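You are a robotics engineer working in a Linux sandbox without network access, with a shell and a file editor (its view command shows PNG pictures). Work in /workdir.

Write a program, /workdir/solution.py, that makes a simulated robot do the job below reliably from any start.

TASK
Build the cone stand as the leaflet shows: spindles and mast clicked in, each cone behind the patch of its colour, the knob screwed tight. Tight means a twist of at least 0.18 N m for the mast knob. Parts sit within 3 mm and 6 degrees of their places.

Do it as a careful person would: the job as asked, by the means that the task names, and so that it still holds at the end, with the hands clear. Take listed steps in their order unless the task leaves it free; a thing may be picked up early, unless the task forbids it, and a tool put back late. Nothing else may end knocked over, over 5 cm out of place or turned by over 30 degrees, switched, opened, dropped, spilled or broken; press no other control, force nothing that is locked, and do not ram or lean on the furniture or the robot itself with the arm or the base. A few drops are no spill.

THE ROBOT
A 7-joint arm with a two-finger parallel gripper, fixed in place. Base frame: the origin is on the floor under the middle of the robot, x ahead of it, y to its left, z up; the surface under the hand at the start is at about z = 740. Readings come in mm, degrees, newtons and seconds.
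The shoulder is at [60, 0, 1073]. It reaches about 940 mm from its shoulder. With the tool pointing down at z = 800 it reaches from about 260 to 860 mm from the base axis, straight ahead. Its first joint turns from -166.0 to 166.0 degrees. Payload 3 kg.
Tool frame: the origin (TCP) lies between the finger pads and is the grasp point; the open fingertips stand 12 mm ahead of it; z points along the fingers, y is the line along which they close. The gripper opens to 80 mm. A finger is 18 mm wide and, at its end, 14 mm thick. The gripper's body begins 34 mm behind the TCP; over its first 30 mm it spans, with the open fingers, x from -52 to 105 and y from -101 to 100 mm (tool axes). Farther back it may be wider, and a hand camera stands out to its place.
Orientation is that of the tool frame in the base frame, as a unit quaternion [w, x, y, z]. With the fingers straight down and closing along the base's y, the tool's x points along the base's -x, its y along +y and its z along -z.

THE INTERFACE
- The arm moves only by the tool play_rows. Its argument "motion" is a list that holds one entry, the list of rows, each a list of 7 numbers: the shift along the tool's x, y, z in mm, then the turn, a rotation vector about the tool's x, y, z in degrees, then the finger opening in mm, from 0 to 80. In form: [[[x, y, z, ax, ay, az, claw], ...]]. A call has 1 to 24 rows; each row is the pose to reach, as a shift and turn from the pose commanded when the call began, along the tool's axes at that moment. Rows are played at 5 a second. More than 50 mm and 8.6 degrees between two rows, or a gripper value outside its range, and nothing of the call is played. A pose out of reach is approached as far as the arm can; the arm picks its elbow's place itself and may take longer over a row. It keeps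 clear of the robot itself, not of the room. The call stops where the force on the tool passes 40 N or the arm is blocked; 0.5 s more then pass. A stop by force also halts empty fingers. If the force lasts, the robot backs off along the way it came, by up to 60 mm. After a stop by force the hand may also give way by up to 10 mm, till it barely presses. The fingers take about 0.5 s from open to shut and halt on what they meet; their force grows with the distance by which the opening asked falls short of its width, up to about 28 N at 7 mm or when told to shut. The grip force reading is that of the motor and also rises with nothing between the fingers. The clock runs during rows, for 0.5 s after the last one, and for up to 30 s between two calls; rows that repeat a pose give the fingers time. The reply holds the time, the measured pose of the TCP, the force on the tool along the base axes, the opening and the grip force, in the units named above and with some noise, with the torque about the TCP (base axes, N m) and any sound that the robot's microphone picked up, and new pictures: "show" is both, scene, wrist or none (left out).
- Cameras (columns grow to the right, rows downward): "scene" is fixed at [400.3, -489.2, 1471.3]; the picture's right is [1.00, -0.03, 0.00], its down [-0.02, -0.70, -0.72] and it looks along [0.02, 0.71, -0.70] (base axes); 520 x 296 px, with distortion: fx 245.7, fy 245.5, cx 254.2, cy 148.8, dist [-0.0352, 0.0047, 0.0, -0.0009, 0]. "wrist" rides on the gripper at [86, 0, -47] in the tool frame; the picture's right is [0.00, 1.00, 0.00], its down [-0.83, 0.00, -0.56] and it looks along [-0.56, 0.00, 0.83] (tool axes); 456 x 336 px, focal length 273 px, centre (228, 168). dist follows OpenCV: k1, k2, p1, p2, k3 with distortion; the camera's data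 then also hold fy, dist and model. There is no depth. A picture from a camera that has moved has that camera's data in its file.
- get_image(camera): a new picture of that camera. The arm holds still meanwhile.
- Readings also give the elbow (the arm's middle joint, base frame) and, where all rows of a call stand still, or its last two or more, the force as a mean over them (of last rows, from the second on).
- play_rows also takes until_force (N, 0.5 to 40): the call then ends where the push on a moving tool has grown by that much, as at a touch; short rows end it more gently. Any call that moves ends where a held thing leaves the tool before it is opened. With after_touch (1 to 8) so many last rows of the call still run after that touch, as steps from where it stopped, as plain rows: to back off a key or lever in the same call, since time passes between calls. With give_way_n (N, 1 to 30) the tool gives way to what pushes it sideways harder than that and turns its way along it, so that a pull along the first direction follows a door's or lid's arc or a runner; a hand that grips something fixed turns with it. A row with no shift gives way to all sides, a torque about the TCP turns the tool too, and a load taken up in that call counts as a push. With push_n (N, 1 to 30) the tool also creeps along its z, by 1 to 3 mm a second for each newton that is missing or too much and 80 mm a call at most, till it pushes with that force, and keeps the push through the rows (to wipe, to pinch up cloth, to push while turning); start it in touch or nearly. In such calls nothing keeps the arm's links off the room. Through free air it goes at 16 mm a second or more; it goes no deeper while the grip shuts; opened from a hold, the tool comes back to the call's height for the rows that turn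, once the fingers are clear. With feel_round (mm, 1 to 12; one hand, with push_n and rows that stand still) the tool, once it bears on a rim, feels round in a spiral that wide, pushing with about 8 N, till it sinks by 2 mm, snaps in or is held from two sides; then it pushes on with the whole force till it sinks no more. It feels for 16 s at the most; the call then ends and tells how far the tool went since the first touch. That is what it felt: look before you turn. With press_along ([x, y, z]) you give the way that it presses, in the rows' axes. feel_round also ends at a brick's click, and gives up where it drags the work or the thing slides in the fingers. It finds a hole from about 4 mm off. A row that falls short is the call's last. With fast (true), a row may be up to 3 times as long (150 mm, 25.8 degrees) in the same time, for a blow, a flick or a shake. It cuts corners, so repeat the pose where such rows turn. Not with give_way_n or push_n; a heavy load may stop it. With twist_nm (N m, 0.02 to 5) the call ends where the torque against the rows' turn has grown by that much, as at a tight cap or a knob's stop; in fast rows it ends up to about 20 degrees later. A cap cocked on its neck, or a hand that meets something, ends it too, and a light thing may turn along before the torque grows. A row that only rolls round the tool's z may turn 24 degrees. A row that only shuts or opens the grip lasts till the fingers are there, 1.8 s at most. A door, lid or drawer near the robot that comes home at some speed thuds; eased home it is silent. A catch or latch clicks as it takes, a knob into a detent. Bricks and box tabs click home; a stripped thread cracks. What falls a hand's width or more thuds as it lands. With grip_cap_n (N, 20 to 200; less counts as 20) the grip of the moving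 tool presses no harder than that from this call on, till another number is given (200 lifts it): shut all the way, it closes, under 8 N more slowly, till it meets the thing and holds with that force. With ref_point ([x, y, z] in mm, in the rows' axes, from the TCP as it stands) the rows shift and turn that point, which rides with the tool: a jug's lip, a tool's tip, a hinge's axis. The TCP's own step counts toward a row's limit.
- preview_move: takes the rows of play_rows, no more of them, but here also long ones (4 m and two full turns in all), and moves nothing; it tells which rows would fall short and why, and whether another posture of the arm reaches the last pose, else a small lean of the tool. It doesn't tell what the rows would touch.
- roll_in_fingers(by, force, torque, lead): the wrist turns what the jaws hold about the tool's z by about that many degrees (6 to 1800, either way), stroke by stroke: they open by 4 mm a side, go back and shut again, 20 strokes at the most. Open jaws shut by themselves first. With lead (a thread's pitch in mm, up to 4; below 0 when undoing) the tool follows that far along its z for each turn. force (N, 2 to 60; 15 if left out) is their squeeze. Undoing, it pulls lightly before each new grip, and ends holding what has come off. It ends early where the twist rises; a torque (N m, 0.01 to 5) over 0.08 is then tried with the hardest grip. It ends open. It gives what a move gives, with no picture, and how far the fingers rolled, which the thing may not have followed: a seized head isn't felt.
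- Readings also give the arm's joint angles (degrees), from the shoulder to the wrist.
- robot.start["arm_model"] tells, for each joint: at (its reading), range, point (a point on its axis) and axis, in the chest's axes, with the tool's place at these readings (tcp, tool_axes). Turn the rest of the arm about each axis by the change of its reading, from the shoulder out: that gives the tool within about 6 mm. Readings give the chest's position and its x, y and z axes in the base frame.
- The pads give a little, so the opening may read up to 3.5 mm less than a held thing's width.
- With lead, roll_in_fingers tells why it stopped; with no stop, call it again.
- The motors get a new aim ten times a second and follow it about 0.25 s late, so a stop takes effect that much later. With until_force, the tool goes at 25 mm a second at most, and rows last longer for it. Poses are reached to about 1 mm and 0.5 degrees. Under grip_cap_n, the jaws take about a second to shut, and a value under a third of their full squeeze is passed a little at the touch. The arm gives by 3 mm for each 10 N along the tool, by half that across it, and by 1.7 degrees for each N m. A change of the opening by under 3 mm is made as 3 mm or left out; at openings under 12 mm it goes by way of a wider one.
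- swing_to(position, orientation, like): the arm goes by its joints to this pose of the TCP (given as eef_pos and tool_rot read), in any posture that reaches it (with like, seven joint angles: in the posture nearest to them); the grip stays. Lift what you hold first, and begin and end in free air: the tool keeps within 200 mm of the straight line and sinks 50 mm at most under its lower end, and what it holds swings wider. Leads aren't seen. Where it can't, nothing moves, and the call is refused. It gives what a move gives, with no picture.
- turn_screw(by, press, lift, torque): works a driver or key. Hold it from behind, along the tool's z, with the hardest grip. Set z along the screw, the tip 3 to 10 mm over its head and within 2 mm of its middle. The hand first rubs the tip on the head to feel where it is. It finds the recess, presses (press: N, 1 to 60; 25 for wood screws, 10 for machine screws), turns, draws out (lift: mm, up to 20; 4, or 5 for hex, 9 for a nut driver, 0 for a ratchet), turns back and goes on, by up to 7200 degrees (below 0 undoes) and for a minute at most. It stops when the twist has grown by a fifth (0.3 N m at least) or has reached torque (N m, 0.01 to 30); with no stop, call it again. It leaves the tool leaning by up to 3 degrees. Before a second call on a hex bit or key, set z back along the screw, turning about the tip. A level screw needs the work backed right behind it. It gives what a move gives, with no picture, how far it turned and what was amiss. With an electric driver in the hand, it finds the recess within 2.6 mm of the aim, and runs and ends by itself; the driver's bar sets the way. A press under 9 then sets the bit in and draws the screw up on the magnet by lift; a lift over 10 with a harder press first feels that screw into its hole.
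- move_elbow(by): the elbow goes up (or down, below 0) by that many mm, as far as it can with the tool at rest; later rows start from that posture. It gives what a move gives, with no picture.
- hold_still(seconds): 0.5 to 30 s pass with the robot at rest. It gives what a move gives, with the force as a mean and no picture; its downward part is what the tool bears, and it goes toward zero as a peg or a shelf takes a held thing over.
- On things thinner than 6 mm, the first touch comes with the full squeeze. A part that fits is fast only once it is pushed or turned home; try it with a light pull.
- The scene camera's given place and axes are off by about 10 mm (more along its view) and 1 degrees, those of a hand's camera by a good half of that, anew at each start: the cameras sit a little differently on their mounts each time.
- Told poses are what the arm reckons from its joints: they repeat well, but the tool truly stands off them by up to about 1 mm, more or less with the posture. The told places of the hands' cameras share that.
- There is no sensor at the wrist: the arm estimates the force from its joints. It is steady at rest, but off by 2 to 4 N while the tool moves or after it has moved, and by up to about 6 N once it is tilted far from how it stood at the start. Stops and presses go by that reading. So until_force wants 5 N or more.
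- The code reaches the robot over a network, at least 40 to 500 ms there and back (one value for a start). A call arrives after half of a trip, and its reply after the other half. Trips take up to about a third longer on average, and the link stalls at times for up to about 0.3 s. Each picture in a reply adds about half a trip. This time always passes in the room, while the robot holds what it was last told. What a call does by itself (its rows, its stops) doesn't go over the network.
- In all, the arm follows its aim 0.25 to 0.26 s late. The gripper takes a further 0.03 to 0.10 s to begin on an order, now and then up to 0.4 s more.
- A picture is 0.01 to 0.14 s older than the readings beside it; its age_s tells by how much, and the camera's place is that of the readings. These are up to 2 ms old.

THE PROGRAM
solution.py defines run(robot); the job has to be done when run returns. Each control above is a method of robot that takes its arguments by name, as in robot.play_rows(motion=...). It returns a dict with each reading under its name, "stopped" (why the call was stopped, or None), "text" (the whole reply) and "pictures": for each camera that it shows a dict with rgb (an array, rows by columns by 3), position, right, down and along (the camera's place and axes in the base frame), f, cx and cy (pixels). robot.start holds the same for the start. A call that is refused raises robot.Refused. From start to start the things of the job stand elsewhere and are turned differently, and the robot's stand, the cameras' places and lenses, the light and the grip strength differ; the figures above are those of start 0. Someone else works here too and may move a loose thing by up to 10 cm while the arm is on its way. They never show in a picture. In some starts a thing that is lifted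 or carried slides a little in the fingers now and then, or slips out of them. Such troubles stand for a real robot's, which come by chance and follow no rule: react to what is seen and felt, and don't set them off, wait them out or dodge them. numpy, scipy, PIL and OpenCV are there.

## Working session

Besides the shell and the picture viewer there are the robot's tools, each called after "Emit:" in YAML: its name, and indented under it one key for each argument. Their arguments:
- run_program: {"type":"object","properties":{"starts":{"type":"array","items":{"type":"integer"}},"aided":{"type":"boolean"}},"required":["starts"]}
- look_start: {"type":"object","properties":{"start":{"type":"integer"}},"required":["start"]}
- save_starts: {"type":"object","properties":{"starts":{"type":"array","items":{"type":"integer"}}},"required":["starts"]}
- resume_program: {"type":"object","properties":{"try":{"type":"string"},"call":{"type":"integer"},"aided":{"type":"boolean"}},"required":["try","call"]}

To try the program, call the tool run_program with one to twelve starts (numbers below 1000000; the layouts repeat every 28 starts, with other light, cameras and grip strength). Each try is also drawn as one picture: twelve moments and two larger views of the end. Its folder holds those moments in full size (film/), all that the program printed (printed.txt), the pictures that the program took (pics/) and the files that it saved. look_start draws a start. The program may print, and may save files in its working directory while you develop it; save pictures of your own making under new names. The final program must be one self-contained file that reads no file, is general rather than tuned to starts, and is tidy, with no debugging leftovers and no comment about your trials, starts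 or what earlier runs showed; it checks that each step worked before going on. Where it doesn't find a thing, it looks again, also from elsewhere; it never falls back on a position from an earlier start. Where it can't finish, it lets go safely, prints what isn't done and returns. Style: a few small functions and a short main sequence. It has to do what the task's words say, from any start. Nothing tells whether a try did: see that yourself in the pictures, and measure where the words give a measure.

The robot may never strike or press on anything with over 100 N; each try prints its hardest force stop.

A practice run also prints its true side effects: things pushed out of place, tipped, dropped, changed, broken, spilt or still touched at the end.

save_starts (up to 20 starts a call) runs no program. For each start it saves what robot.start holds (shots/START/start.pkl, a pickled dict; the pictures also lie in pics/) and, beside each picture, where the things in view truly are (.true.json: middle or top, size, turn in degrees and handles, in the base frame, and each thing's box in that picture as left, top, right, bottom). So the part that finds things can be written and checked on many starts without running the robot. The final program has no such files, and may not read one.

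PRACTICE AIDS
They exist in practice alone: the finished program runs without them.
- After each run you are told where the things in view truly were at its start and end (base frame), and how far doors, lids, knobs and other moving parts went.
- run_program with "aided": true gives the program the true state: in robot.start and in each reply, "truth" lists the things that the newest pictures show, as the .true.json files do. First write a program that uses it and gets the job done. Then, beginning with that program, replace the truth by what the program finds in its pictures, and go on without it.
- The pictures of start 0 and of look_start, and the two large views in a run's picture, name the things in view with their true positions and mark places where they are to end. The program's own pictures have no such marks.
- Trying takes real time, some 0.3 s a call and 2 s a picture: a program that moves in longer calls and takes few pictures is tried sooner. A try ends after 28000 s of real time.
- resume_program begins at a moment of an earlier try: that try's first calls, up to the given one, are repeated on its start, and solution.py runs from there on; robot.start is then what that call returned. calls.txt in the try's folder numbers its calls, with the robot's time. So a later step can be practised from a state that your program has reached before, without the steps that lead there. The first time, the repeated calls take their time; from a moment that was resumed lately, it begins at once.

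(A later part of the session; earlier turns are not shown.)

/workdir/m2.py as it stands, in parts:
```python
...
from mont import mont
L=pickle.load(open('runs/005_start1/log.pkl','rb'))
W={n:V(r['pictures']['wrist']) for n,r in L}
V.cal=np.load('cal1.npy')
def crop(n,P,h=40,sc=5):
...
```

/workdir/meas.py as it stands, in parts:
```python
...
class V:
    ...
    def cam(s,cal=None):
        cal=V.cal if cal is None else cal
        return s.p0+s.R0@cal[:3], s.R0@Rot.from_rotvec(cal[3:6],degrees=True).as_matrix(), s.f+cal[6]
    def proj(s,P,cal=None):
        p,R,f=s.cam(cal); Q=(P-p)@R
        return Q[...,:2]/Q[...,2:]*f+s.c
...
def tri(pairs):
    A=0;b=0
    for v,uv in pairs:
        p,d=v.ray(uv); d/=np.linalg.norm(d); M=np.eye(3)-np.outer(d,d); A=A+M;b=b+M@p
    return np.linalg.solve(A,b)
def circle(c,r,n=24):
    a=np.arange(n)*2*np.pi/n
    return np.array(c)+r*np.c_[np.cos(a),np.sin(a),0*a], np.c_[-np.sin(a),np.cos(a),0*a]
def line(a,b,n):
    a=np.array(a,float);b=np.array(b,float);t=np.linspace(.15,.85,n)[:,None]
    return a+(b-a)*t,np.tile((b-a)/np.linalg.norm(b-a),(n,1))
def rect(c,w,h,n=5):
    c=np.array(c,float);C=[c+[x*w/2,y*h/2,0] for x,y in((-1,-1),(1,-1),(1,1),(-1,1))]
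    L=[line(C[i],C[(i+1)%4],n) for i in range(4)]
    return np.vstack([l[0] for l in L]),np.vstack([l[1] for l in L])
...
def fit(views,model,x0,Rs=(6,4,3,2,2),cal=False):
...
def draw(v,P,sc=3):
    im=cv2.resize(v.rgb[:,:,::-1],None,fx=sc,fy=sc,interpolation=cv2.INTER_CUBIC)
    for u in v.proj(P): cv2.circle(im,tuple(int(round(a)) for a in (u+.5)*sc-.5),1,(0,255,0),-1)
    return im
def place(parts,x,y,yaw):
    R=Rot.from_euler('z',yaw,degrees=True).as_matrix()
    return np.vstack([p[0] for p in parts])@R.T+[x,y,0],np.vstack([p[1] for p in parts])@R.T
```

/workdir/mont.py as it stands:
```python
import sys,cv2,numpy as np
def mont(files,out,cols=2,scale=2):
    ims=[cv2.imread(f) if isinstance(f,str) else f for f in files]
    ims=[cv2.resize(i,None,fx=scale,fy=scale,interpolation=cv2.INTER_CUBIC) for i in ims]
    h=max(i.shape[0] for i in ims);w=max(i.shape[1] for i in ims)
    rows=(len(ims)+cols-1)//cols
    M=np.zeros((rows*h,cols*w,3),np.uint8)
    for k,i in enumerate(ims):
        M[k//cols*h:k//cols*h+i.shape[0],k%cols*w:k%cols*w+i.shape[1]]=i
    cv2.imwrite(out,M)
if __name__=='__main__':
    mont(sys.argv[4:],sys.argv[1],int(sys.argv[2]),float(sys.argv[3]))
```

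View /workdir/v/a.png

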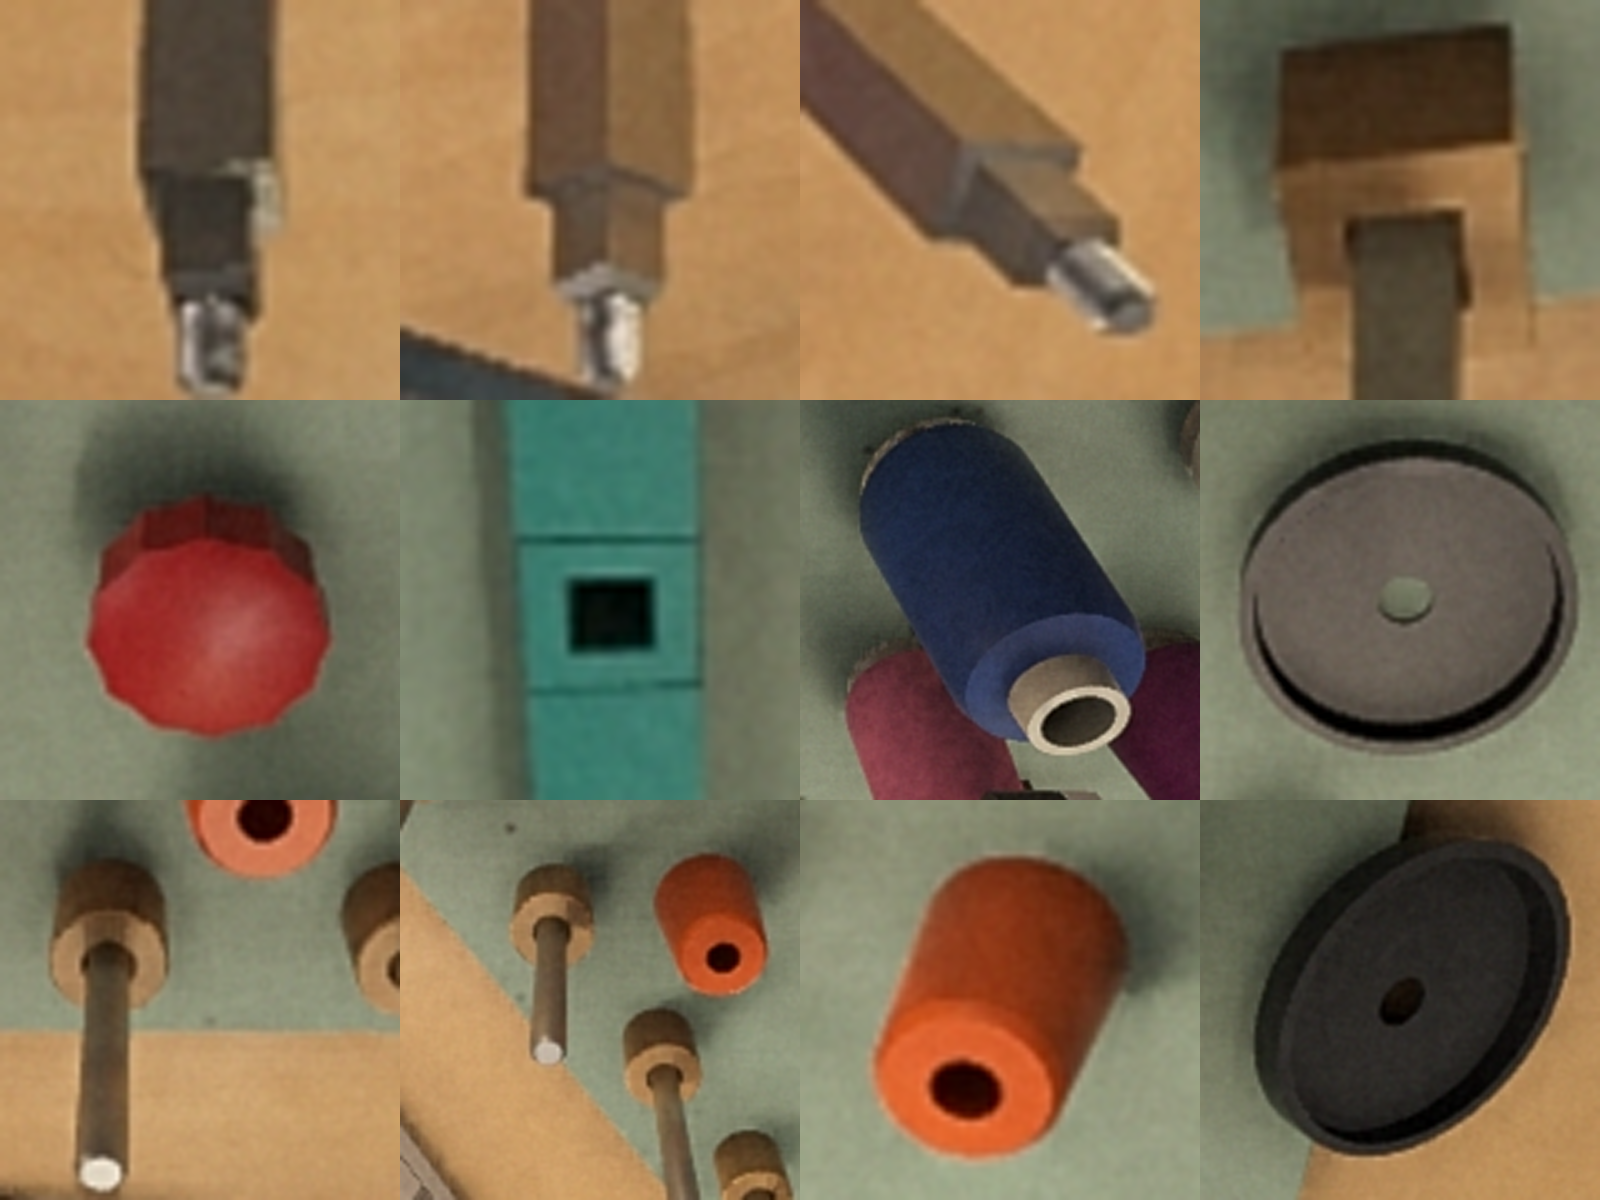

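```bash
cd /workdir; cat > m3.py <<'E'
from meas import *
from mont import mont
L=pickle.load(open('runs/005_start1/log.pkl','rb'))
W={n:V(r['pictures']['wrist']) for n,r in L}
V.cal=np.load('cal1.npy')
def hidden(P,C,solids):
    out=np.zeros(len(P),bool)
    t=np.linspace(0.3,120,200)[:,None,None]; D=C-P; D/=np.linalg.norm(D,axis=1)[:,None]; X=P+t*D
    for k,z0,z1,r0,r1 in solids:
        r=r0+(r1-r0)*(X[...,2]-z0)/(z1-z0)
        d=np.hypot(X[...,0],X[...,1]) if k=='r' else np.maximum(abs(X[...,0]),abs(X[...,1]))
        out|=((X[...,2]>z0+.1)&(X[...,2]<z1-.1)&(d<r-.15)).any(0)
    return out
def edges(solids,marks,C):
    E=[]
    for k,z0,z1,r0,r1 in solids:
        if k=='r':
            E+=[circle([0,0,z0],r0),circle([0,0,z1],r1)]
            s=(r1-r0)/(z1-z0); rc=r0+s*(C[2]-z0); a=np.arctan2(C[1],C[0]); b=np.arccos(np.clip(rc/np.hypot(C[0],C[1]),-1,1))
            for q in(a+b,a-b): E.append(line([r0*np.cos(q),r0*np.sin(q),z0],[r1*np.cos(q),r1*np.sin(q),z1],8))
        else:
            E+=[rect([0,0,z0],2*r0,2*r0,3),rect([0,0,z1],2*r1,2*r1,3)]+[line([a*r0,b*r0,z0],[a*r1,b*r1,z1],10) for a in(-1,1) for b in(-1,1)]
    E+=marks
    return np.vstack([e[0] for e in E]),np.vstack([e[1] for e in E])
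def measure(names,xy,yaw,d0,f,tag,Rs=(4,3,2,2,2),free=(1,1,0,0,0)):
    views=[W[n] for n in names]; keys=list(d0); x0=np.r_[xy,0,0,yaw,list(d0.values())]
    vis={}
    def model(x,v,first=False):
        x=x.copy(); x[:5]=np.where(free,x[:5],x0[:5])
        s,m=f(**dict(zip(keys,x[5:]))); R=Rot.from_euler('zxy',[x[4],x[2],x[3]],degrees=True).as_matrix(); o=np.array([x[0],x[1],748])
        C=(v.cam()[0]-o)@R; P,T=edges(s,m,C)
        if id(v) not in vis: vis[id(v)]=~hidden(P,C,s)
        k=vis[id(v)]
        return P[k]@R.T+o,T[k]@R.T
    x=fit(views,model,x0,Rs); vis.clear(); x=fit(views,model,x,(2,1.5))
    print(tag,x[:5],dict(zip(keys,x[5:].round(2).tolist())))
    v=views[0];P=model(x,v)[0];u=v.proj(P);lo=np.maximum(u.min(0)-6,0).astype(int);hi=(u.max(0)+6).astype(int);sc=int(max(2,min(8,420/max(hi-lo))))
    return draw(v,P,sc)[lo[1]*sc:hi[1]*sc,lo[0]*sc:hi[0]*sc]
O=[]
O.append(measure(['dish19','dish17','dish18','dish20','spin13','spin14','spin16'],[360,535],0,dict(h=35,r0=14.3,r1=11.5,rh=4.7),lambda h,r0,r1,rh:([('r',0,h,r0,r1)],[circle([0,0,h],rh,12)]),'holder'))
O.append(measure(['dish19','dish17','dish18','dish20','spin15'],[299,504],0,dict(h=9,r=28,ri=25.5,zf=3,rh=4.7),lambda h,r,ri,zf,rh:([('r',0,h,r,r)],[circle([0,0,h],ri),circle([0,0,zf],rh,12)]),'dish'))
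O.append(measure(['bar1','cone21','cone22','cone23','cone24'],[756,30],0,dict(z0=3,z1=88,r0=25,r1=19,rt=10,h=100,rh=7),lambda z0,z1,r0,r1,rt,h,rh:([('r',z0,z1,r0,r1),('r',z1,h,rt,rt)],[circle([0,0,h],rh,12)]),'cone'))
O.append(measure(['knob1','cone21','cone22','cone23','cone24'],[659,-5],0,dict(z0=10,z1=21,r=14.5),lambda z0,z1,r:([('r',z0,z1,r,r)],[]),'knob'))
O.append(measure(['mast2','mast1','cone22','cone24','cone21'],[826,176],-43,dict(z1=163,z2=174,z3=185,w=6,w2=4,r=3,zb=24,wb=12),lambda z1,z2,z3,w,w2,r,zb,wb:([('s',0,zb,wb,wb),('s',zb,z1,w,w),('s',z1,z2,w2,w2),('r',z2,z3,r,r)],[]),'mast',free=(1,1,1,1,1)))
P=tri([(W['spin13'],(219,197)),(W['spin14'],(220,177))]);print(P)
O.append(measure(['spin13','spin14','spin15','spin16'],P[:2],0,dict(h=80,r=4,zb=20,rb=10.5,rh=5),lambda h,r,zb,rb,rh:([('r',0,zb,rb,rb),('r',zb,h,r,r)],[]),'spindle',free=(1,1,1,1,0)))
mont(O,'v/a.png',6,.8)
def model(x,v):
    cx,cy,yaw,a,b,z,re,rh,w,L,Wd=x
    return place([circle([s,0,z],r,12) for s in(-b,-a,a,b) for r in(re,)]+[rect([0,0,z],w,w,3),rect([0,0,z],L,Wd,12)],cx,cy,yaw)
print(fit([W[n] for n in('bar1','cone23','cone24','knob1','bar2')],model,[827,0,47,48,118,760,5,1.5,8.6,260,18],(3,2,2,1.5)))
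E
python3 m3.py | grep -v ^rms
```

```text
holder [359.85 536.14   0.     0.     0.  ] {'h': 36.01, 'r0': 14.33, 'r1': 10.75, 'rh': 4.29}
dish [298.85 504.85   0.    -0.     0.  ] {'h': 9.56, 'r': 28.01, 'ri': 28.09, 'zf': 3.0, 'rh': 4.7}
cone [755.82  30.37  -0.    -0.    -0.  ] {'z0': 15.59, 'z1': 91.69, 'r0': 25.48, 'r1': 18.25, 'rt': 9.42, 'h': 101.1, 'rh': 6.64}
knob [658.9   -4.02   0.     0.     0.  ] {'z0': 10.87, 'z1': 19.61, 'r': 14.53}
mast [825.9  176.79  -0.02   0.03 -42.68] {'z1': 165.96, 'z2': 177.46, 'z3': 185.58, 'w': 6.01, 'w2': 3.87, 'r': 2.12, 'zb': 28.14, 'wb': 14.72}
[454.3  557.46 828.03]
spindle [454.6  557.4    0.01  -0.03   0.  ] {'h': 78.85, 'r': 3.96, 'zb': 21.04, 'rb': 10.81, 'rh': 5.0}
[827.27   1.23  47.31  48.15 118.33 761.     5.17   1.5    8.58 260.32  17.82]
```

View /workdir/v/a.png

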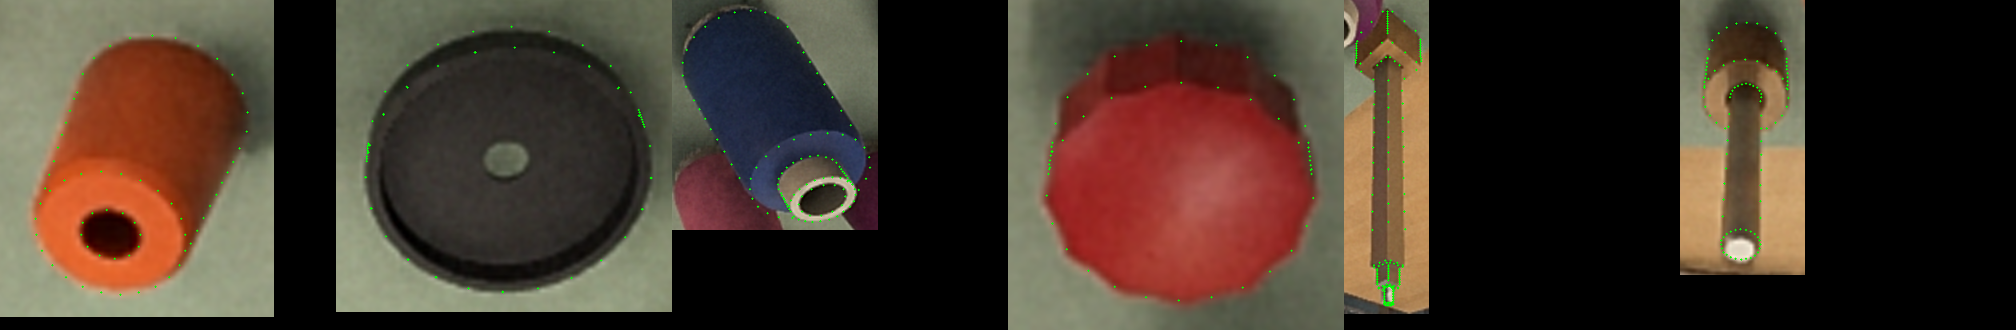

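```bash
cd /workdir
cat > lib1.py <<'E'
import numpy as np, pickle, cv2
from scipy.spatial.transform import Rotation as Rot
np.set_printoptions(precision=2,suppress=True,linewidth=200)
def rot_of(q): return Rot.from_quat([q[1],q[2],q[3],q[0]]).as_matrix()
def Rz(a): return Rot.from_euler('z',a,degrees=True).as_matrix()
def Ry(a): return Rot.from_euler('y',a,degrees=True).as_matrix()
DOWN=np.diag([-1.,1,-1]); Z=np.array([0,0,1.])
def pose(yaw,tilt=0): return Rz(yaw)@Ry(-tilt)@DOWN
CAM=np.array([86.,0,-48])
class Arm:
    def __init__(s,robot):
        s.r=robot; s.take(robot.start); s.g=80 if s.last['finger_gap']>79 else 0; s.log=[]
    def take(s,r):
        s.last=r; s.p=np.array(r['eef_pos']); s.R=rot_of(r['tool_rot']); return r
    def play(s,rows,**kw): return s.take(s.r.play_rows(motion=[[[float(a) for a in r] for r in rows]],**kw))
    def go(s,p,R=None,g=None,step=45,**kw):
        R=s.R if R is None else R; g=s.g if g is None else g
        p=np.array(p,float); s.g=g
        while True:
            d=s.R.T@(p-s.p); w=Rot.from_matrix(s.R.T@R).as_rotvec(degrees=True)
            n=max(1,int(np.ceil(max(np.linalg.norm(d)/step,np.linalg.norm(w)/8))))
            m=min(n,24)
            s.play([[*(d*k/n),*(w*k/n),g] for k in range(1,m+1)],**kw)
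            if s.last['stopped'] or m==n: return s.last
    def fine(s,p,R=None,tol=.35):
        R=s.R if R is None else R
        for k in range(4):
            s.go(p,R)
            if np.linalg.norm(s.p-p)<tol: break
    def shift(s,d,step=45,**kw): return s.go(s.p+np.array(d),step=step,**kw)
    def grip(s,g,n=3,**kw):
        s.g=g; return s.play([[0,0,0,0,0,0,g]]*n,**kw)
    def say(s,tag,full=False):
        l=s.last
        print(tag,'p',s.p,'F',l['wrist_force'],'T',l['ft_torque'],'gap',l['finger_gap'],l['grip_force'],'t',l['t'],'|',l['stopped'] or '',{k:v for k,v in l.items() if k not in KEYS})
    def pic(s,name,cam='wrist'):
        r=s.r.get_image(camera=cam); s.log.append((name,r,s.last)); pickle.dump(s.log,open('log.pkl','wb')); return r
    def truth(s,name,near):
        T=[t for t in s.log[-1][1].get('truth',[]) if name in t['name']]
        if T:
            t=min(T,key=lambda t:np.linalg.norm(np.array(t['centre'][:2])-near[:2])); print('   truth',t['name'],t['centre'],t['yaw'],t['tilt'])
    def look(s,target,dist,yaw,tilt,name):
        R=pose(yaw,tilt); along=R@np.array([-0.5621,0,0.827])
        s.go(np.array(target)-along*dist-R@CAM,R); return s.pic(name)
KEYS={'stopped','text','t','eef_pos','tool_rot','wrist_force','ft_torque','finger_gap','grip_force','joint angles','elbow','chest position','chest axes','pictures','truth',"joints allow a turn about the tool's z of",'arm_model'}
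E
cat lib1.py > solution.py; cat >> solution.py <<'E'
def run(robot):
    a=Arm(robot)
    B=np.array([607.56,258.35,0]); ax=Rz(-117.39)@[1,0,0]
    S=[np.array([454.6,557.4,0])+(k-1)*56*(Rz(136)@[1,0,0]) for k in range(4)]
    a.look([450,560,790],200,45,0,'sp')
    print([t['centre'] for t in a.log[-1][1]['truth'] if t['name']=='spindle'])
    for k,(x,off) in enumerate([(118,0),(48,1),(-48,2),(-118,3.5)]):
        R=pose(45); s=S[k]
        a.go(s+Z*870,R,g=30); a.fine(s+Z*816,R); a.grip(0); a.say('grip')
        a.shift(Z*60); a.say('lift'); a.pic(f'held{k}'); a.truth('spindle',a.p)
        h=B+ax*x+[off,0,0]; R=pose(30)
        a.go(h+Z*900,R); a.fine(h+Z*(770+68+5),R); a.say('over'); a.pic(f'over{k}'); a.truth('spindle',a.p)
        a.shift(-Z*30,step=3,until_force=6); a.say('touch')
        if k>=1:
            a.play([[0,0,0,0,0,0,0]]*3,push_n=10,feel_round=4); a.say('feel'); print(a.last['text'].split('\n')[:3])
        for F in (12,20,30,38):
            a.play([[0,0,0,0,0,0,0]]*8,push_n=min(F,30)); a.say(f'push{F}')
        a.pic(f'in{k}'); a.truth('spindle',a.p)
        a.shift(Z*12,step=2,until_force=35); a.say('pull')
        a.grip(30); a.shift(Z*70); a.pic(f'done{k}'); a.truth('spindle',a.p)
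        a.go([*a.p[:2],900])
E
```

```text
(no output)
```

Emit:
run_program:
  starts: [1]
  aided: true

```text
start 1: the program ran to its end; ended at 149 s after 100 calls; force stops 0; side effects: none; picture: runs/006_start1/film.png
truly, at the start (base frame, mm): cone stand base middle [607.0, 258.0, 760.0], turned -118.0 degrees; cone dish middle [211.0, 527.0, 750.0], turned 40.0 degrees; cone holder middle [412.0, 550.0, 765.0], turned -139.0 degrees; overlock cone middle [743.0, 153.0, 798.0], turned -43.0 degrees; cone dish middle [255.0, 357.0, 752.0], turned 101.0 degrees; cone holder middle [360.0, 535.0, 765.0], turned -132.0 degrees; overlock cone middle [675.0, 80.0, 798.0], turned -43.0 degrees; cone dish middle [299.0, 504.0, 752.0], turned -45.0 degrees; cone holder middle [242.0, 463.0, 765.0], turned -150.0 degrees; overlock cone middle [809.0, 92.0, 798.0], turned -43.0 degrees; cone dish middle [382.0, 350.0, 750.0], turned 45.0 degrees; cone holder middle [467.0, 488.0, 765.0], turned -7.0 degrees; overlock cone middle [756.0, 30.0, 798.0], turned 82.0 degrees; thread guide bar middle [827.0, 0.0, 754.0], turned 47.0 degrees; square mast middle [826.0, 176.0, 840.0], turned -43.0 degrees; mast knob middle [659.0, -5.0, 758.0], turned -43.0 degrees
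truly, at the end (base frame, mm): cone stand base middle [607.0, 258.0, 760.0], turned -118.0 degrees; cone dish middle [211.0, 527.0, 750.0], turned 40.0 degrees; cone holder middle [412.0, 550.0, 765.0], turned -139.0 degrees; overlock cone middle [743.0, 153.0, 798.0], turned -43.0 degrees; cone dish middle [255.0, 357.0, 752.0], turned 102.0 degrees; cone holder middle [360.0, 535.0, 765.0], turned -132.0 degrees; overlock cone middle [675.0, 80.0, 798.0], turned -43.0 degrees; cone dish middle [299.0, 504.0, 752.0], turned -45.0 degrees; cone holder middle [242.0, 463.0, 765.0], turned -150.0 degrees; overlock cone middle [809.0, 92.0, 798.0], turned -43.0 degrees; cone dish middle [382.0, 350.0, 750.0], turned 45.0 degrees; cone holder middle [466.0, 488.0, 765.0], turned -7.0 degrees; overlock cone middle [756.0, 30.0, 798.0], turned 82.0 degrees; thread guide bar middle [827.0, 0.0, 754.0], turned 47.0 degrees; spindle middle [662.0, 362.0, 795.0], turned -75.0 degrees; spindle middle [629.0, 300.0, 794.0], turned -60.0 degrees
sh30 p [629.7 300.8 821.6] F [-7.8, -6.6, 31.9] T [-0.03, 0.5, -0.23] gap 8.2 37.8 t 97.9 |  {'mean force': [-6.47, -5.74, 29.1]}
push38 p [629.9 300.9 821.6] F [-7.4, -6.2, 29.6] T [0.04, 0.39, -0.25] gap 8.2 37.9 t 100.2 |  {'mean force': [-7.31, -6.23, 29.64]}
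   truth spindle [630.0, 300.0, 794.0] -60.0 1
pull p [629.6 300.7 821.6] F [0.4, -2.1, 8.0] T [0.18, 0.13, -0.2] gap 8.2 38.4 t 102.3 |  {}
   truth spindle [629.0, 300.0, 794.0] -60.0 0
grip p [374.3 635.6 816.3] F [1.7, -0.5, -1.3] T [-0.25, 0.08, -0.23] gap 8.2 38.2 t 114.5 |  {'mean force': [1.66, -0.47, -1.3]}
lift p [373.2 635.4 876. ] F [0.2, 1.5, -2.7] T [-0.08, -0.01, 0.02] gap 8.2 38.2 t 115.5 |  {}
   truth spindle [374.0, 636.0, 848.0] -45.0 0
over p [664.7 363.6 843.7] F [0.9, 0.9, 0.4] T [-0.21, -0.02, -0.04] gap 8.2 37.5 t 122.0 |  {}
   truth spindle [665.0, 364.0, 816.0] -60.0 0
touch p [665.5 363.7 838.3] F [0.7, 0.8, 1.2] T [0.17, 0.0, -0.12] gap 8.2 38.3 t 123.8 | stopped in row 5: the force on the tool changed by as much as was asked; the commanded pose now lies on the row's line, as far along as the tool got {'stopped in row 5': "the force on the tool changed by as much as was asked; the commanded pose now lies on the row's line, as far along as the tool got"}
feel p [664.6 366.6 825.4] F [0.1, 0.4, -1.8] T [-0.23, 0.09, 0.1] gap 8.2 37.9 t 133.4 | stopped in row 3: it sank and bears again, or is held from two sides; the commanded pose is now the measured one {'mean force': [-0.06, -0.66, 6.59], 'the tool went since the first touch': [-1.1, 2.9, -12.5], 'stopped in row 3': 'it sank and bears again, or is held from two sides; the commanded pose is now the measured one'}
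['t: 133.4', 'eef_pos: [664.6, 366.6, 825.4]', 'tool_rot: [0.007, -0.259, 0.966, -0.008]']
push12 p [664.8 366.3 825.3] F [-6.0, -3.5, 12.6] T [-0.27, 0.14, 0.06] gap 8.2 37.7 t 135.7 |  {'mean force': [-5.46, -3.09, 11.31]}
push20 p [665.  366.1 825.2] F [-9.2, -5.6, 19.6] T [-0.22, 0.11, 0.02] gap 8.2 37.8 t 137.9 |  {'mean force': [-8.9, -5.31, 18.94]}
push30 p [665.4 366.1 825.1] F [-14.3, -8.5, 30.5] T [-0.21, 0.13, -0.02] gap 8.2 37.9 t 140.2 |  {'mean force': [-13.58, -8.08, 28.69]}
push38 p [665.5 366.6 824.9] F [-14.1, -8.4, 30.4] T [-0.19, 0.09, -0.05] gap 8.2 38.4 t 142.4 |  {'mean force': [-13.84, -8.45, 29.82]}
   truth spindle [664.0, 364.0, 798.0] -62.0 5
pull p [665.7 366.5 824.8] F [-2.0, -1.7, 6.7] T [-0.1, -0.07, 0.0] gap 8.2 37.9 t 144.5 |  {}
   truth spindle [662.0, 362.0, 795.0] -75.0 0
```

```bash
cd /workdir; sed -e 's/the force on the tool changed.*got//' -e 's/; the commanded pose is now the measured one//g' runs/006_start1/printed.txt | cut -c1-290 | head -64; cd runs/006_start1; python3 - <<'E'
import pickle,sys,cv2
sys.path.insert(0,'/workdir')
from mont import mont
L=pickle.load(open('log.pkl','rb'))
ims=[l[1]['pictures']['wrist']['rgb'][:,:,::-1] for l in L]
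mont(ims[1:5]+ims[13:17],'/workdir/v/a.png',4,1)
E
```

```text
[[375.0, 636.0, 788.0], [415.0, 596.0, 788.0]]
grip p [495.1 518.8 815.8] F [-0.1, 1.3, -0.7] T [-0.13, -0.17, -0.33] gap 8.2 38.1 t 9.1 |  {'mean force': [-0.13, 1.3, -0.84]}
lift p [495.4 518.4 875.6] F [0.9, 1.5, -0.3] T [-0.25, -0.11, -0.12] gap 8.2 37.9 t 10.1 |  {}
   truth spindle [455.0, 557.0, 788.0] -45.0 0
over p [553.5 153.5 843. ] F [1.2, 0.9, -1.6] T [-0.17, 0.15, -0.13] gap 8.2 37.4 t 13.8 |  {}
   truth spindle [552.0, 152.0, 815.0] -61.0 0
touch p [554.  153.8 822.9] F [0.7, -0.5, -0.4] T [0.19, 0.0, -0.16] gap 8.2 38.0 t 16.6 | stopped in row 9: "}
push12 p [553.9 154.  821.7] F [-1.0, -1.0, 11.3] T [0.09, 0.04, -0.08] gap 8.2 37.9 t 18.9 |  {'mean force': [-0.79, -1.07, 10.67], 'heard': 'snap'}
push20 p [554.1 154.  821.6] F [-4.3, -0.6, 20.6] T [0.06, 0.05, -0.09] gap 8.2 37.7 t 21.1 |  {'mean force': [-3.85, -0.53, 19.43]}
push30 p [554.4 154.1 821.6] F [-7.8, -1.7, 29.7] T [0.07, 0.06, -0.08] gap 8.2 37.8 t 23.4 |  {'mean force': [-7.51, -1.6, 29.05]}
push38 p [554.7 154.2 821.5] F [-7.7, -1.6, 29.5] T [0.09, -0.01, -0.08] gap 8.2 38.1 t 25.6 |  {'mean force': [-7.73, -1.68, 29.62]}
   truth spindle [553.0, 153.0, 794.0] -61.0 0
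pull p [554.3 154.1 821.5] F [1.5, 1.0, 1.6] T [0.22, -0.32, -0.06] gap 8.2 36.9 t 27.9 |  {}
   truth spindle [552.0, 153.0, 794.0] -61.0 0
grip p [454.9 557.  816.1] F [1.1, 0.6, -0.6] T [-0.1, 0.0, -0.07] gap 8.2 38.5 t 39.9 |  {'mean force': [1.03, 0.69, -0.67]}
lift p [454.2 556.7 876. ] F [0.1, -0.2, -1.9] T [-0.27, -0.25, -0.29] gap 8.2 38.3 t 40.9 |  {}
   truth spindle [415.0, 596.0, 788.0] -45.0 0
over p [586.7 215.7 843. ] F [-0.4, 1.4, -0.5] T [-0.14, -0.33, -0.33] gap 8.2 38.2 t 45.5 |  {}
   truth spindle [586.0, 215.0, 815.0] -60.0 0
touch p [586.9 216.1 838. ] F [-0.3, 0.1, 0.7] T [-0.06, -0.16, -0.25] gap 8.2 38.0 t 47.2 | stopped in row 4: "}
feel p [585.  215.5 821.8] F [1.5, 1.2, 0.7] T [0.14, 0.01, -0.24] gap 8.2 37.9 t 53.7 | stopped in row 3: it sank and bears again, or is held from two sides {'mean force': [0.32, -0.52, 7.18], 'the tool went since the first touch': [-2.0, -0.3, -16.1], 'heard': 'snap', 'stopped in row 3':
['t: 53.7', 'eef_pos: [585.0, 215.5, 821.8]', 'tool_rot: [0.005, -0.256, 0.967, -0.001]']
push12 p [585.3 215.5 821.8] F [-2.6, -0.5, 11.8] T [0.11, 0.12, -0.24] gap 8.2 38.2 t 56.0 |  {'mean force': [-1.97, -0.38, 11.06]}
push20 p [585.5 215.6 821.8] F [-5.3, -1.7, 18.6] T [0.1, 0.13, -0.25] gap 8.2 38.1 t 58.3 |  {'mean force': [-5.39, -1.73, 19.05]}
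push30 p [586.  216.  821.7] F [-9.7, -3.5, 29.3] T [0.09, 0.16, -0.25] gap 8.2 37.8 t 60.5 |  {'mean force': [-9.14, -3.32, 28.91]}
push38 p [585.9 216.  821.7] F [-7.5, -3.6, 28.5] T [0.13, 0.06, -0.25] gap 8.2 37.8 t 62.8 |  {'mean force': [-8.84, -3.55, 29.24]}
   truth spindle [585.0, 215.0, 794.0] -60.0 1
pull p [585.7 215.9 821.6] F [-1.0, 0.4, 3.0] T [0.25, -0.18, -0.25] gap 8.2 38.1 t 65.0 |  {}
   truth spindle [585.0, 215.0, 794.0] -60.0 0
grip p [414.1 597.  815.8] F [0.6, 1.2, -1.6] T [-0.02, -0.02, -0.26] gap 8.2 37.5 t 76.6 |  {'mean force': [0.69, 1.23, -1.53]}
lift p [414.1 596.9 875.4] F [1.0, 1.5, -1.1] T [-0.24, 0.06, -0.29] gap 8.2 38.4 t 77.6 |  {}
   truth spindle [414.0, 597.0, 848.0] -45.0 0
over p [631.7 301.3 843.1] F [0.0, 1.9, -2.8] T [-0.06, 0.03, -0.03] gap 8.2 37.2 t 84.0 |  {}
   truth spindle [632.0, 301.0, 815.0] -60.0 0
touch p [631.6 301.2 838. ] F [0.3, 1.9, -1.9] T [-0.14, -0.03, -0.13] gap 8.2 37.6 t 85.7 | stopped in row 4: "}
feel p [627.7 300.9 823. ] F [1.5, 1.1, -2.4] T [-0.05, 0.19, -0.2] gap 8.2 37.9 t 91.2 | stopped in row 3: it sank and bears again, or is held from two sides {'mean force': [-0.16, 1.13, 4.4], 'the tool went since the first touch': [-4.1, -0.2, -14.8], 'stopped in row 3': 'it sank and bea
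['t: 91.2', 'eef_pos: [627.7, 300.9, 823.0]', 'tool_rot: [0.0, -0.257, 0.966, -0.005]']
push12 p [629.2 300.4 821.9] F [-1.4, -2.3, 10.8] T [-0.01, 0.39, -0.22] gap 8.2 37.8 t 93.4 |  {'mean force': [-1.79, -2.9, 10.48], 'heard': 'snap'}
push20 p [629.6 300.5 821.8] F [-4.8, -3.9, 20.4] T [0.0, 0.5, -0.22] gap 8.2 37.7 t 95.7 |  {'mean force': [-4.29, -4.08, 19.09]}
push30 p [629.7 300.8 821.6] F [-7.8, -6.6, 31.9] T [-0.03, 0.5, -0.23] gap 8.2 37.8 t 97.9 |  {'mean force': [-6.47, -5.74, 29.1]}
push38 p [629.9 300.9 821.6] F [-7.4, -6.2, 29.6] T [0.04, 0.39, -0.25] gap 8.2 37.9 t 100.2 |  {'mean force': [-7.31, -6.23, 29.64]}
   truth spindle [630.0, 300.0, 794.0] -60.0 1
pull p [629.6 300.7 821.6] F [0.4, -2.1, 8.0] T [0.18, 0.13, -0.2] gap 8.2 38.4 t 102.3 |  {}
   truth spindle [629.0, 300.0, 794.0] -60.0 0
grip p [374.3 635.6 816.3] F [1.7, -0.5, -1.3] T [-0.25, 0.08, -0.23] gap 8.2 38.2 t 114.5 |  {'mean force': [1.66, -0.47, -1.3]}
lift p [373.2 635.4 876. ] F [0.2, 1.5, -2.7] T [-0.08, -0.01, 0.02] gap 8.2 38.2 t 115.5 |  {}
   truth spindle [374.0, 636.0, 848.0] -45.0 0
over p [664.7 363.6 843.7] F [0.9, 0.9, 0.4] T [-0.21, -0.02, -0.04] gap 8.2 37.5 t 122.0 |  {}
   truth spindle [665.0, 364.0, 816.0] -60.0 0
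touch p [665.5 363.7 838.3] F [0.7, 0.8, 1.2] T [0.17, 0.0, -0.12] gap 8.2 38.3 t 123.8 | stopped in row 5: "}
feel p [664.6 366.6 825.4] F [0.1, 0.4, -1.8] T [-0.23, 0.09, 0.1] gap 8.2 37.9 t 133.4 | stopped in row 3: it sank and bears again, or is held from two sides {'mean force': [-0.06, -0.66, 6.59], 'the tool went since the first touch': [-1.1, 2.9, -12.5], 'stopped in row 3': 'it sank and be
['t: 133.4', 'eef_pos: [664.6, 366.6, 825.4]', 'tool_rot: [0.007, -0.259, 0.966, -0.008]']
push12 p [664.8 366.3 825.3] F [-6.0, -3.5, 12.6] T [-0.27, 0.14, 0.06] gap 8.2 37.7 t 135.7 |  {'mean force': [-5.46, -3.09, 11.31]}
push20 p [665.  366.1 825.2] F [-9.2, -5.6, 19.6] T [-0.22, 0.11, 0.02] gap 8.2 37.8 t 137.9 |  {'mean force': [-8.9, -5.31, 18.94]}
push30 p [665.4 366.1 825.1] F [-14.3, -8.5, 30.5] T [-0.21, 0.13, -0.02] gap 8.2 37.9 t 140.2 |  {'mean force': [-13.58, -8.08, 28.69]}
push38 p [665.5 366.6 824.9] F [-14.1, -8.4, 30.4] T [-0.19, 0.09, -0.05] gap 8.2 38.4 t 142.4 |  {'mean force': [-13.84, -8.45, 29.82]}
   truth spindle [664.0, 364.0, 798.0] -62.0 5
pull p [665.7 366.5 824.8] F [-2.0, -1.7, 6.7] T [-0.1, -0.07, 0.0] gap 8.2 37.9 t 144.5 |  {}
   truth spindle [662.0, 362.0, 795.0] -75.0 0
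```

View /workdir/v/a.png

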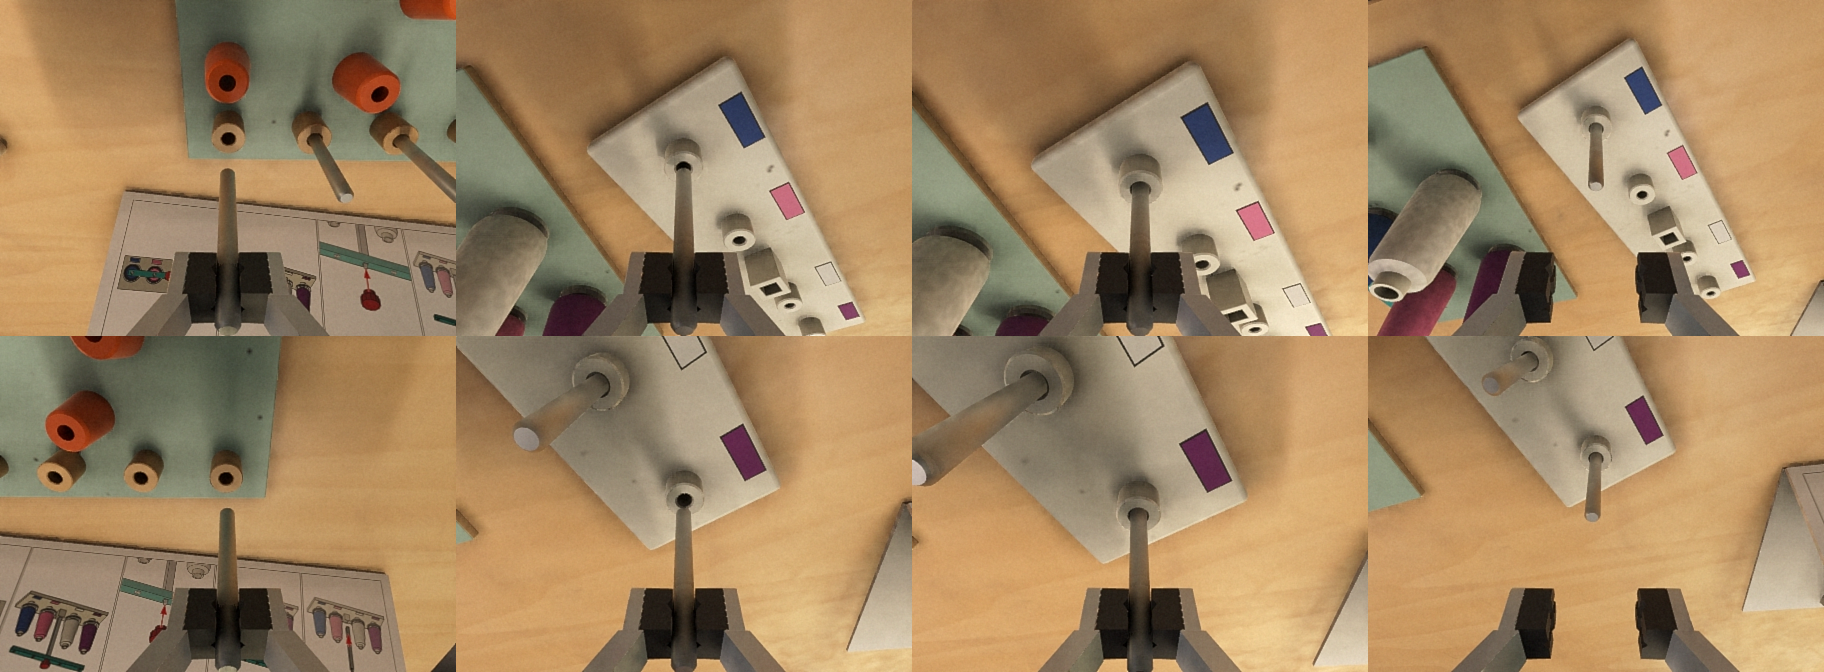

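```bash
cd /workdir
python3 - <<'E'
s=open('/workdir/lib1.py').read()
s=s.replace("l['stopped'] or '',{k:v for k,v in l.items() if k not in KEYS})","(l['stopped'] or '')[:70],{k:v for k,v in l.items() if k not in KEYS and not k.startswith('stopped') and k!='mean force'})")
open('/workdir/lib1.py','w').write(s)
E
cat lib1.py > solution.py; cat >> solution.py <<'E'
def run(robot):
    a=Arm(robot)
    B=np.array([607.56,258.35,0]); ax=Rz(-117.39)@[1,0,0]
    H=[B+ax*x for x in (118,48,-48,-118)]
    a.go(H[3]+Z*860,pose(30),g=0); a.fine(H[3]+Z*852); a.say('shut')
    a.shift(-Z*15,step=2,until_force=6); a.say('touch'); a.shift(-Z*10,step=1,until_force=30); a.say('press'); a.shift(Z*40)
    D=[([298.85,504.85],0,761),([255,357],0,761),([382.3,350.5],1,759),([211,527.5],1,759)]
    for k,(d,off,z) in enumerate(D):
        R=pose(45); s=np.r_[d,0]
        a.go([*a.p[:2],900]); a.go(s+Z*880,R,g=72); a.go(s+Z*(z+20),R); a.go(s+Z*z,R,step=4,until_force=8);a.say('down'); a.grip(0); a.say('grip')
        a.shift(Z*30); a.pic(f'dheld{k}'); a.truth('dish',a.p); a.go([*a.p[:2],880])
        h=H[k]+[off,0,0]; R=pose(62.6)
        a.go(h+Z*880,R); a.fine(h+Z*(834+13+5),R); a.say('over'); a.pic(f'dover{k}'); a.truth('dish',a.p)
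        a.go(h+Z*806,step=3,until_force=5); a.say('touch')
        if a.last['stopped']:
            a.play([[0,0,0,0,0,0,0]]*3,push_n=6,feel_round=3); a.say('feel')
        a.pic(f'din{k}'); a.truth('dish',a.p)
        a.grip(70); a.say('open'); a.shift(Z*60); a.pic(f'ddone{k}'); a.truth('dish',a.p)
    D=[([359.85,536.14],0),([412,551],0),([242,463.7],1),([466.5,488.7],1)]
    for k,(d,off) in enumerate(D):
        R=pose(45); s=np.r_[d,0]
        a.go([*a.p[:2],900]); a.go(s+Z*880,R,g=45); a.fine(s+Z*778,R); a.grip(0); a.say('grip')
        a.shift(Z*30); a.pic(f'hheld{k}'); a.truth('holder',a.p); a.go([*a.p[:2],900])
        h=H[k]+[off,0,0]; R=pose(62.6)
        a.go(h+Z*900,R); a.fine(h+Z*(834+30+5),R); a.say('over'); a.pic(f'hover{k}'); a.truth('holder',a.p)
        a.go(h+Z*804,step=3,until_force=5); a.say('touch')
        if a.last['stopped'] and a.p[2]>850:
            a.play([[0,0,0,0,0,0,0]]*3,push_n=6,feel_round=3); a.say('feel')
        a.pic(f'hin{k}'); a.truth('holder',a.p)
        a.grip(45); a.say('open'); a.shift(Z*60); a.pic(f'hdone{k}'); a.truth('holder',a.p)
    a.go([*a.p[:2],930])
E
```

```text
(no output)
```

Emit:
resume_program:
  try: "runs/006_start1"
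  call: 100
  aided: true

```text
start 1: the program ran to its end; ended at 393 s after 170 calls; force stops 1, the hardest at 102 N; side effects: none; picture: runs/007_start1/film.png
truly, at the start (base frame, mm): cone stand base middle [607.0, 258.0, 760.0], turned -118.0 degrees; cone dish middle [211.0, 527.0, 750.0], turned 40.0 degrees; cone holder middle [412.0, 550.0, 765.0], turned -139.0 degrees; overlock cone middle [743.0, 153.0, 798.0], turned -43.0 degrees; cone dish middle [255.0, 357.0, 752.0], turned 101.0 degrees; cone holder middle [360.0, 535.0, 765.0], turned -132.0 degrees; overlock cone middle [675.0, 80.0, 798.0], turned -43.0 degrees; cone dish middle [299.0, 504.0, 752.0], turned -45.0 degrees; cone holder middle [242.0, 463.0, 765.0], turned -150.0 degrees; overlock cone middle [809.0, 92.0, 798.0], turned -43.0 degrees; cone dish middle [382.0, 350.0, 750.0], turned 45.0 degrees; cone holder middle [467.0, 488.0, 765.0], turned -7.0 degrees; overlock cone middle [756.0, 30.0, 798.0], turned 82.0 degrees; thread guide bar middle [827.0, 0.0, 754.0], turned 47.0 degrees; square mast middle [826.0, 176.0, 840.0], turned -43.0 degrees; mast knob middle [659.0, -5.0, 758.0], turned -43.0 degrees
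truly, at the end (base frame, mm): cone stand base middle [607.0, 258.0, 760.0], turned -118.0 degrees; cone dish middle [662.0, 362.0, 774.0], turned 45.0 degrees; cone holder middle [585.0, 215.0, 790.0], turned -121.0 degrees; overlock cone middle [743.0, 153.0, 798.0], turned -43.0 degrees; cone dish middle [585.0, 215.0, 774.0], turned 117.0 degrees; cone holder middle [552.0, 153.0, 790.0], turned -116.0 degrees; overlock cone middle [675.0, 80.0, 798.0], turned -43.0 degrees; cone dish middle [552.0, 153.0, 774.0], turned -29.0 degrees; cone holder middle [630.0, 301.0, 787.0], turned -132.0 degrees; overlock cone middle [809.0, 92.0, 798.0], turned -43.0 degrees; cone dish middle [401.0, 334.0, 744.0], turned 32.0 degrees; cone holder middle [662.0, 362.0, 790.0], turned 10.0 degrees; overlock cone middle [756.0, 30.0, 798.0], turned 82.0 degrees; thread guide bar middle [827.0, 0.0, 754.0], turned 47.0 degrees; spindle middle [662.0, 362.0, 794.0], turned -75.0 degrees; spindle middle [629.0, 300.0, 794.0], turned -60.0 degrees
 0
over p [585.8 216.1 869.4] F [-0.2, 0.5, -1.4] T [-0.14, -0.33, -0.23] gap 23.5 38.3 t 333.0 |  {'stops so far': '1, the hardest at 102 N'}
   truth cone holder [585.0, 215.0, 857.0] -121.0 0
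touch p [585.7 216.1 804.1] F [1.0, 1.2, 1.4] T [-0.44, -0.09, -0.33] gap 23.5 37.5 t 338.3 |  {'stops so far': '1, the hardest at 102 N'}
   truth cone holder [585.0, 215.0, 792.0] -120.0 0
open p [585.8 216.  804.3] F [1.0, 1.2, 1.5] T [-0.42, -0.08, -0.35] gap 44.5 0.1 t 340.1 |  {'stops so far': '1, the hardest at 102 N'}
   truth cone holder [585.0, 215.0, 790.0] -121.0 0
grip p [241.8 463.6 778.6] F [0.4, 1.7, -1.0] T [-0.29, 0.07, -0.15] gap 24.1 37.4 t 350.3 |  {'stops so far': '1, the hardest at 102 N'}
   truth cone holder [242.0, 464.0, 796.0] -150.0 0
over p [630.5 301.  869.1] F [1.3, 1.9, -1.9] T [-0.36, 0.15, -0.15] gap 24.1 38.0 t 358.7 |  {'stops so far': '1, the hardest at 102 N'}
   truth cone holder [630.0, 301.0, 856.0] -132.0 1
touch p [630.4 300.8 864.2] F [1.2, 1.5, 0.0] T [-0.34, 0.17, 0.04] gap 24.1 38.1 t 360.4 | stopped in row 4: the force on the tool changed by as much as was aske {'stops so far': '1, the hardest at 102 N'}
feel p [629.7 300.1 800.3] F [1.1, 0.5, -0.4] T [-0.11, -0.14, -0.24] gap 24.1 37.7 t 367.7 | stopped in row 3: it sank and bears again, or is held from two sides;  {'the tool went since the first touch': [-0.6, -0.4, -63.2], 'stops so far': '1, the hardest at 102 N'}
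   truth cone holder [630.0, 301.0, 787.0] -132.0 0
open p [629.7 300.1 800.3] F [1.2, 0.6, -0.6] T [-0.11, -0.13, -0.24] gap 45.2 0.1 t 369.4 |  {'stops so far': '1, the hardest at 102 N'}
   truth cone holder [630.0, 301.0, 787.0] -132.0 0
grip p [466.5 488.7 778.6] F [0.7, 0.6, -0.6] T [-0.13, -0.11, -0.03] gap 24.1 37.6 t 376.9 |  {'stops so far': '1, the hardest at 102 N'}
   truth cone holder [466.0, 488.0, 796.0] -8.0 0
over p [663.2 363.4 869.5] F [-0.9, -0.3, -4.9] T [0.01, -0.31, -0.24] gap 24.1 38.5 t 384.6 |  {'stops so far': '1, the hardest at 102 N'}
   truth cone holder [663.0, 362.0, 856.0] 10.0 0
touch p [662.8 362.9 826. ] F [-0.6, 0.2, 0.2] T [-0.19, -0.13, -0.15] gap 24.1 37.8 t 388.7 | stopped in row 16: the force on the tool changed by as much as was ask {'stops so far': '1, the hardest at 102 N'}
   truth cone holder [662.0, 362.0, 813.0] 10.0 0
open p [662.9 362.9 826.2] F [-0.6, 0.2, 0.2] T [-0.18, -0.15, -0.15] gap 45.2 0.1 t 390.4 |  {'stops so far': '1, the hardest at 102 N'}
   truth cone holder [662.0, 362.0, 790.0] 10.0 0
```

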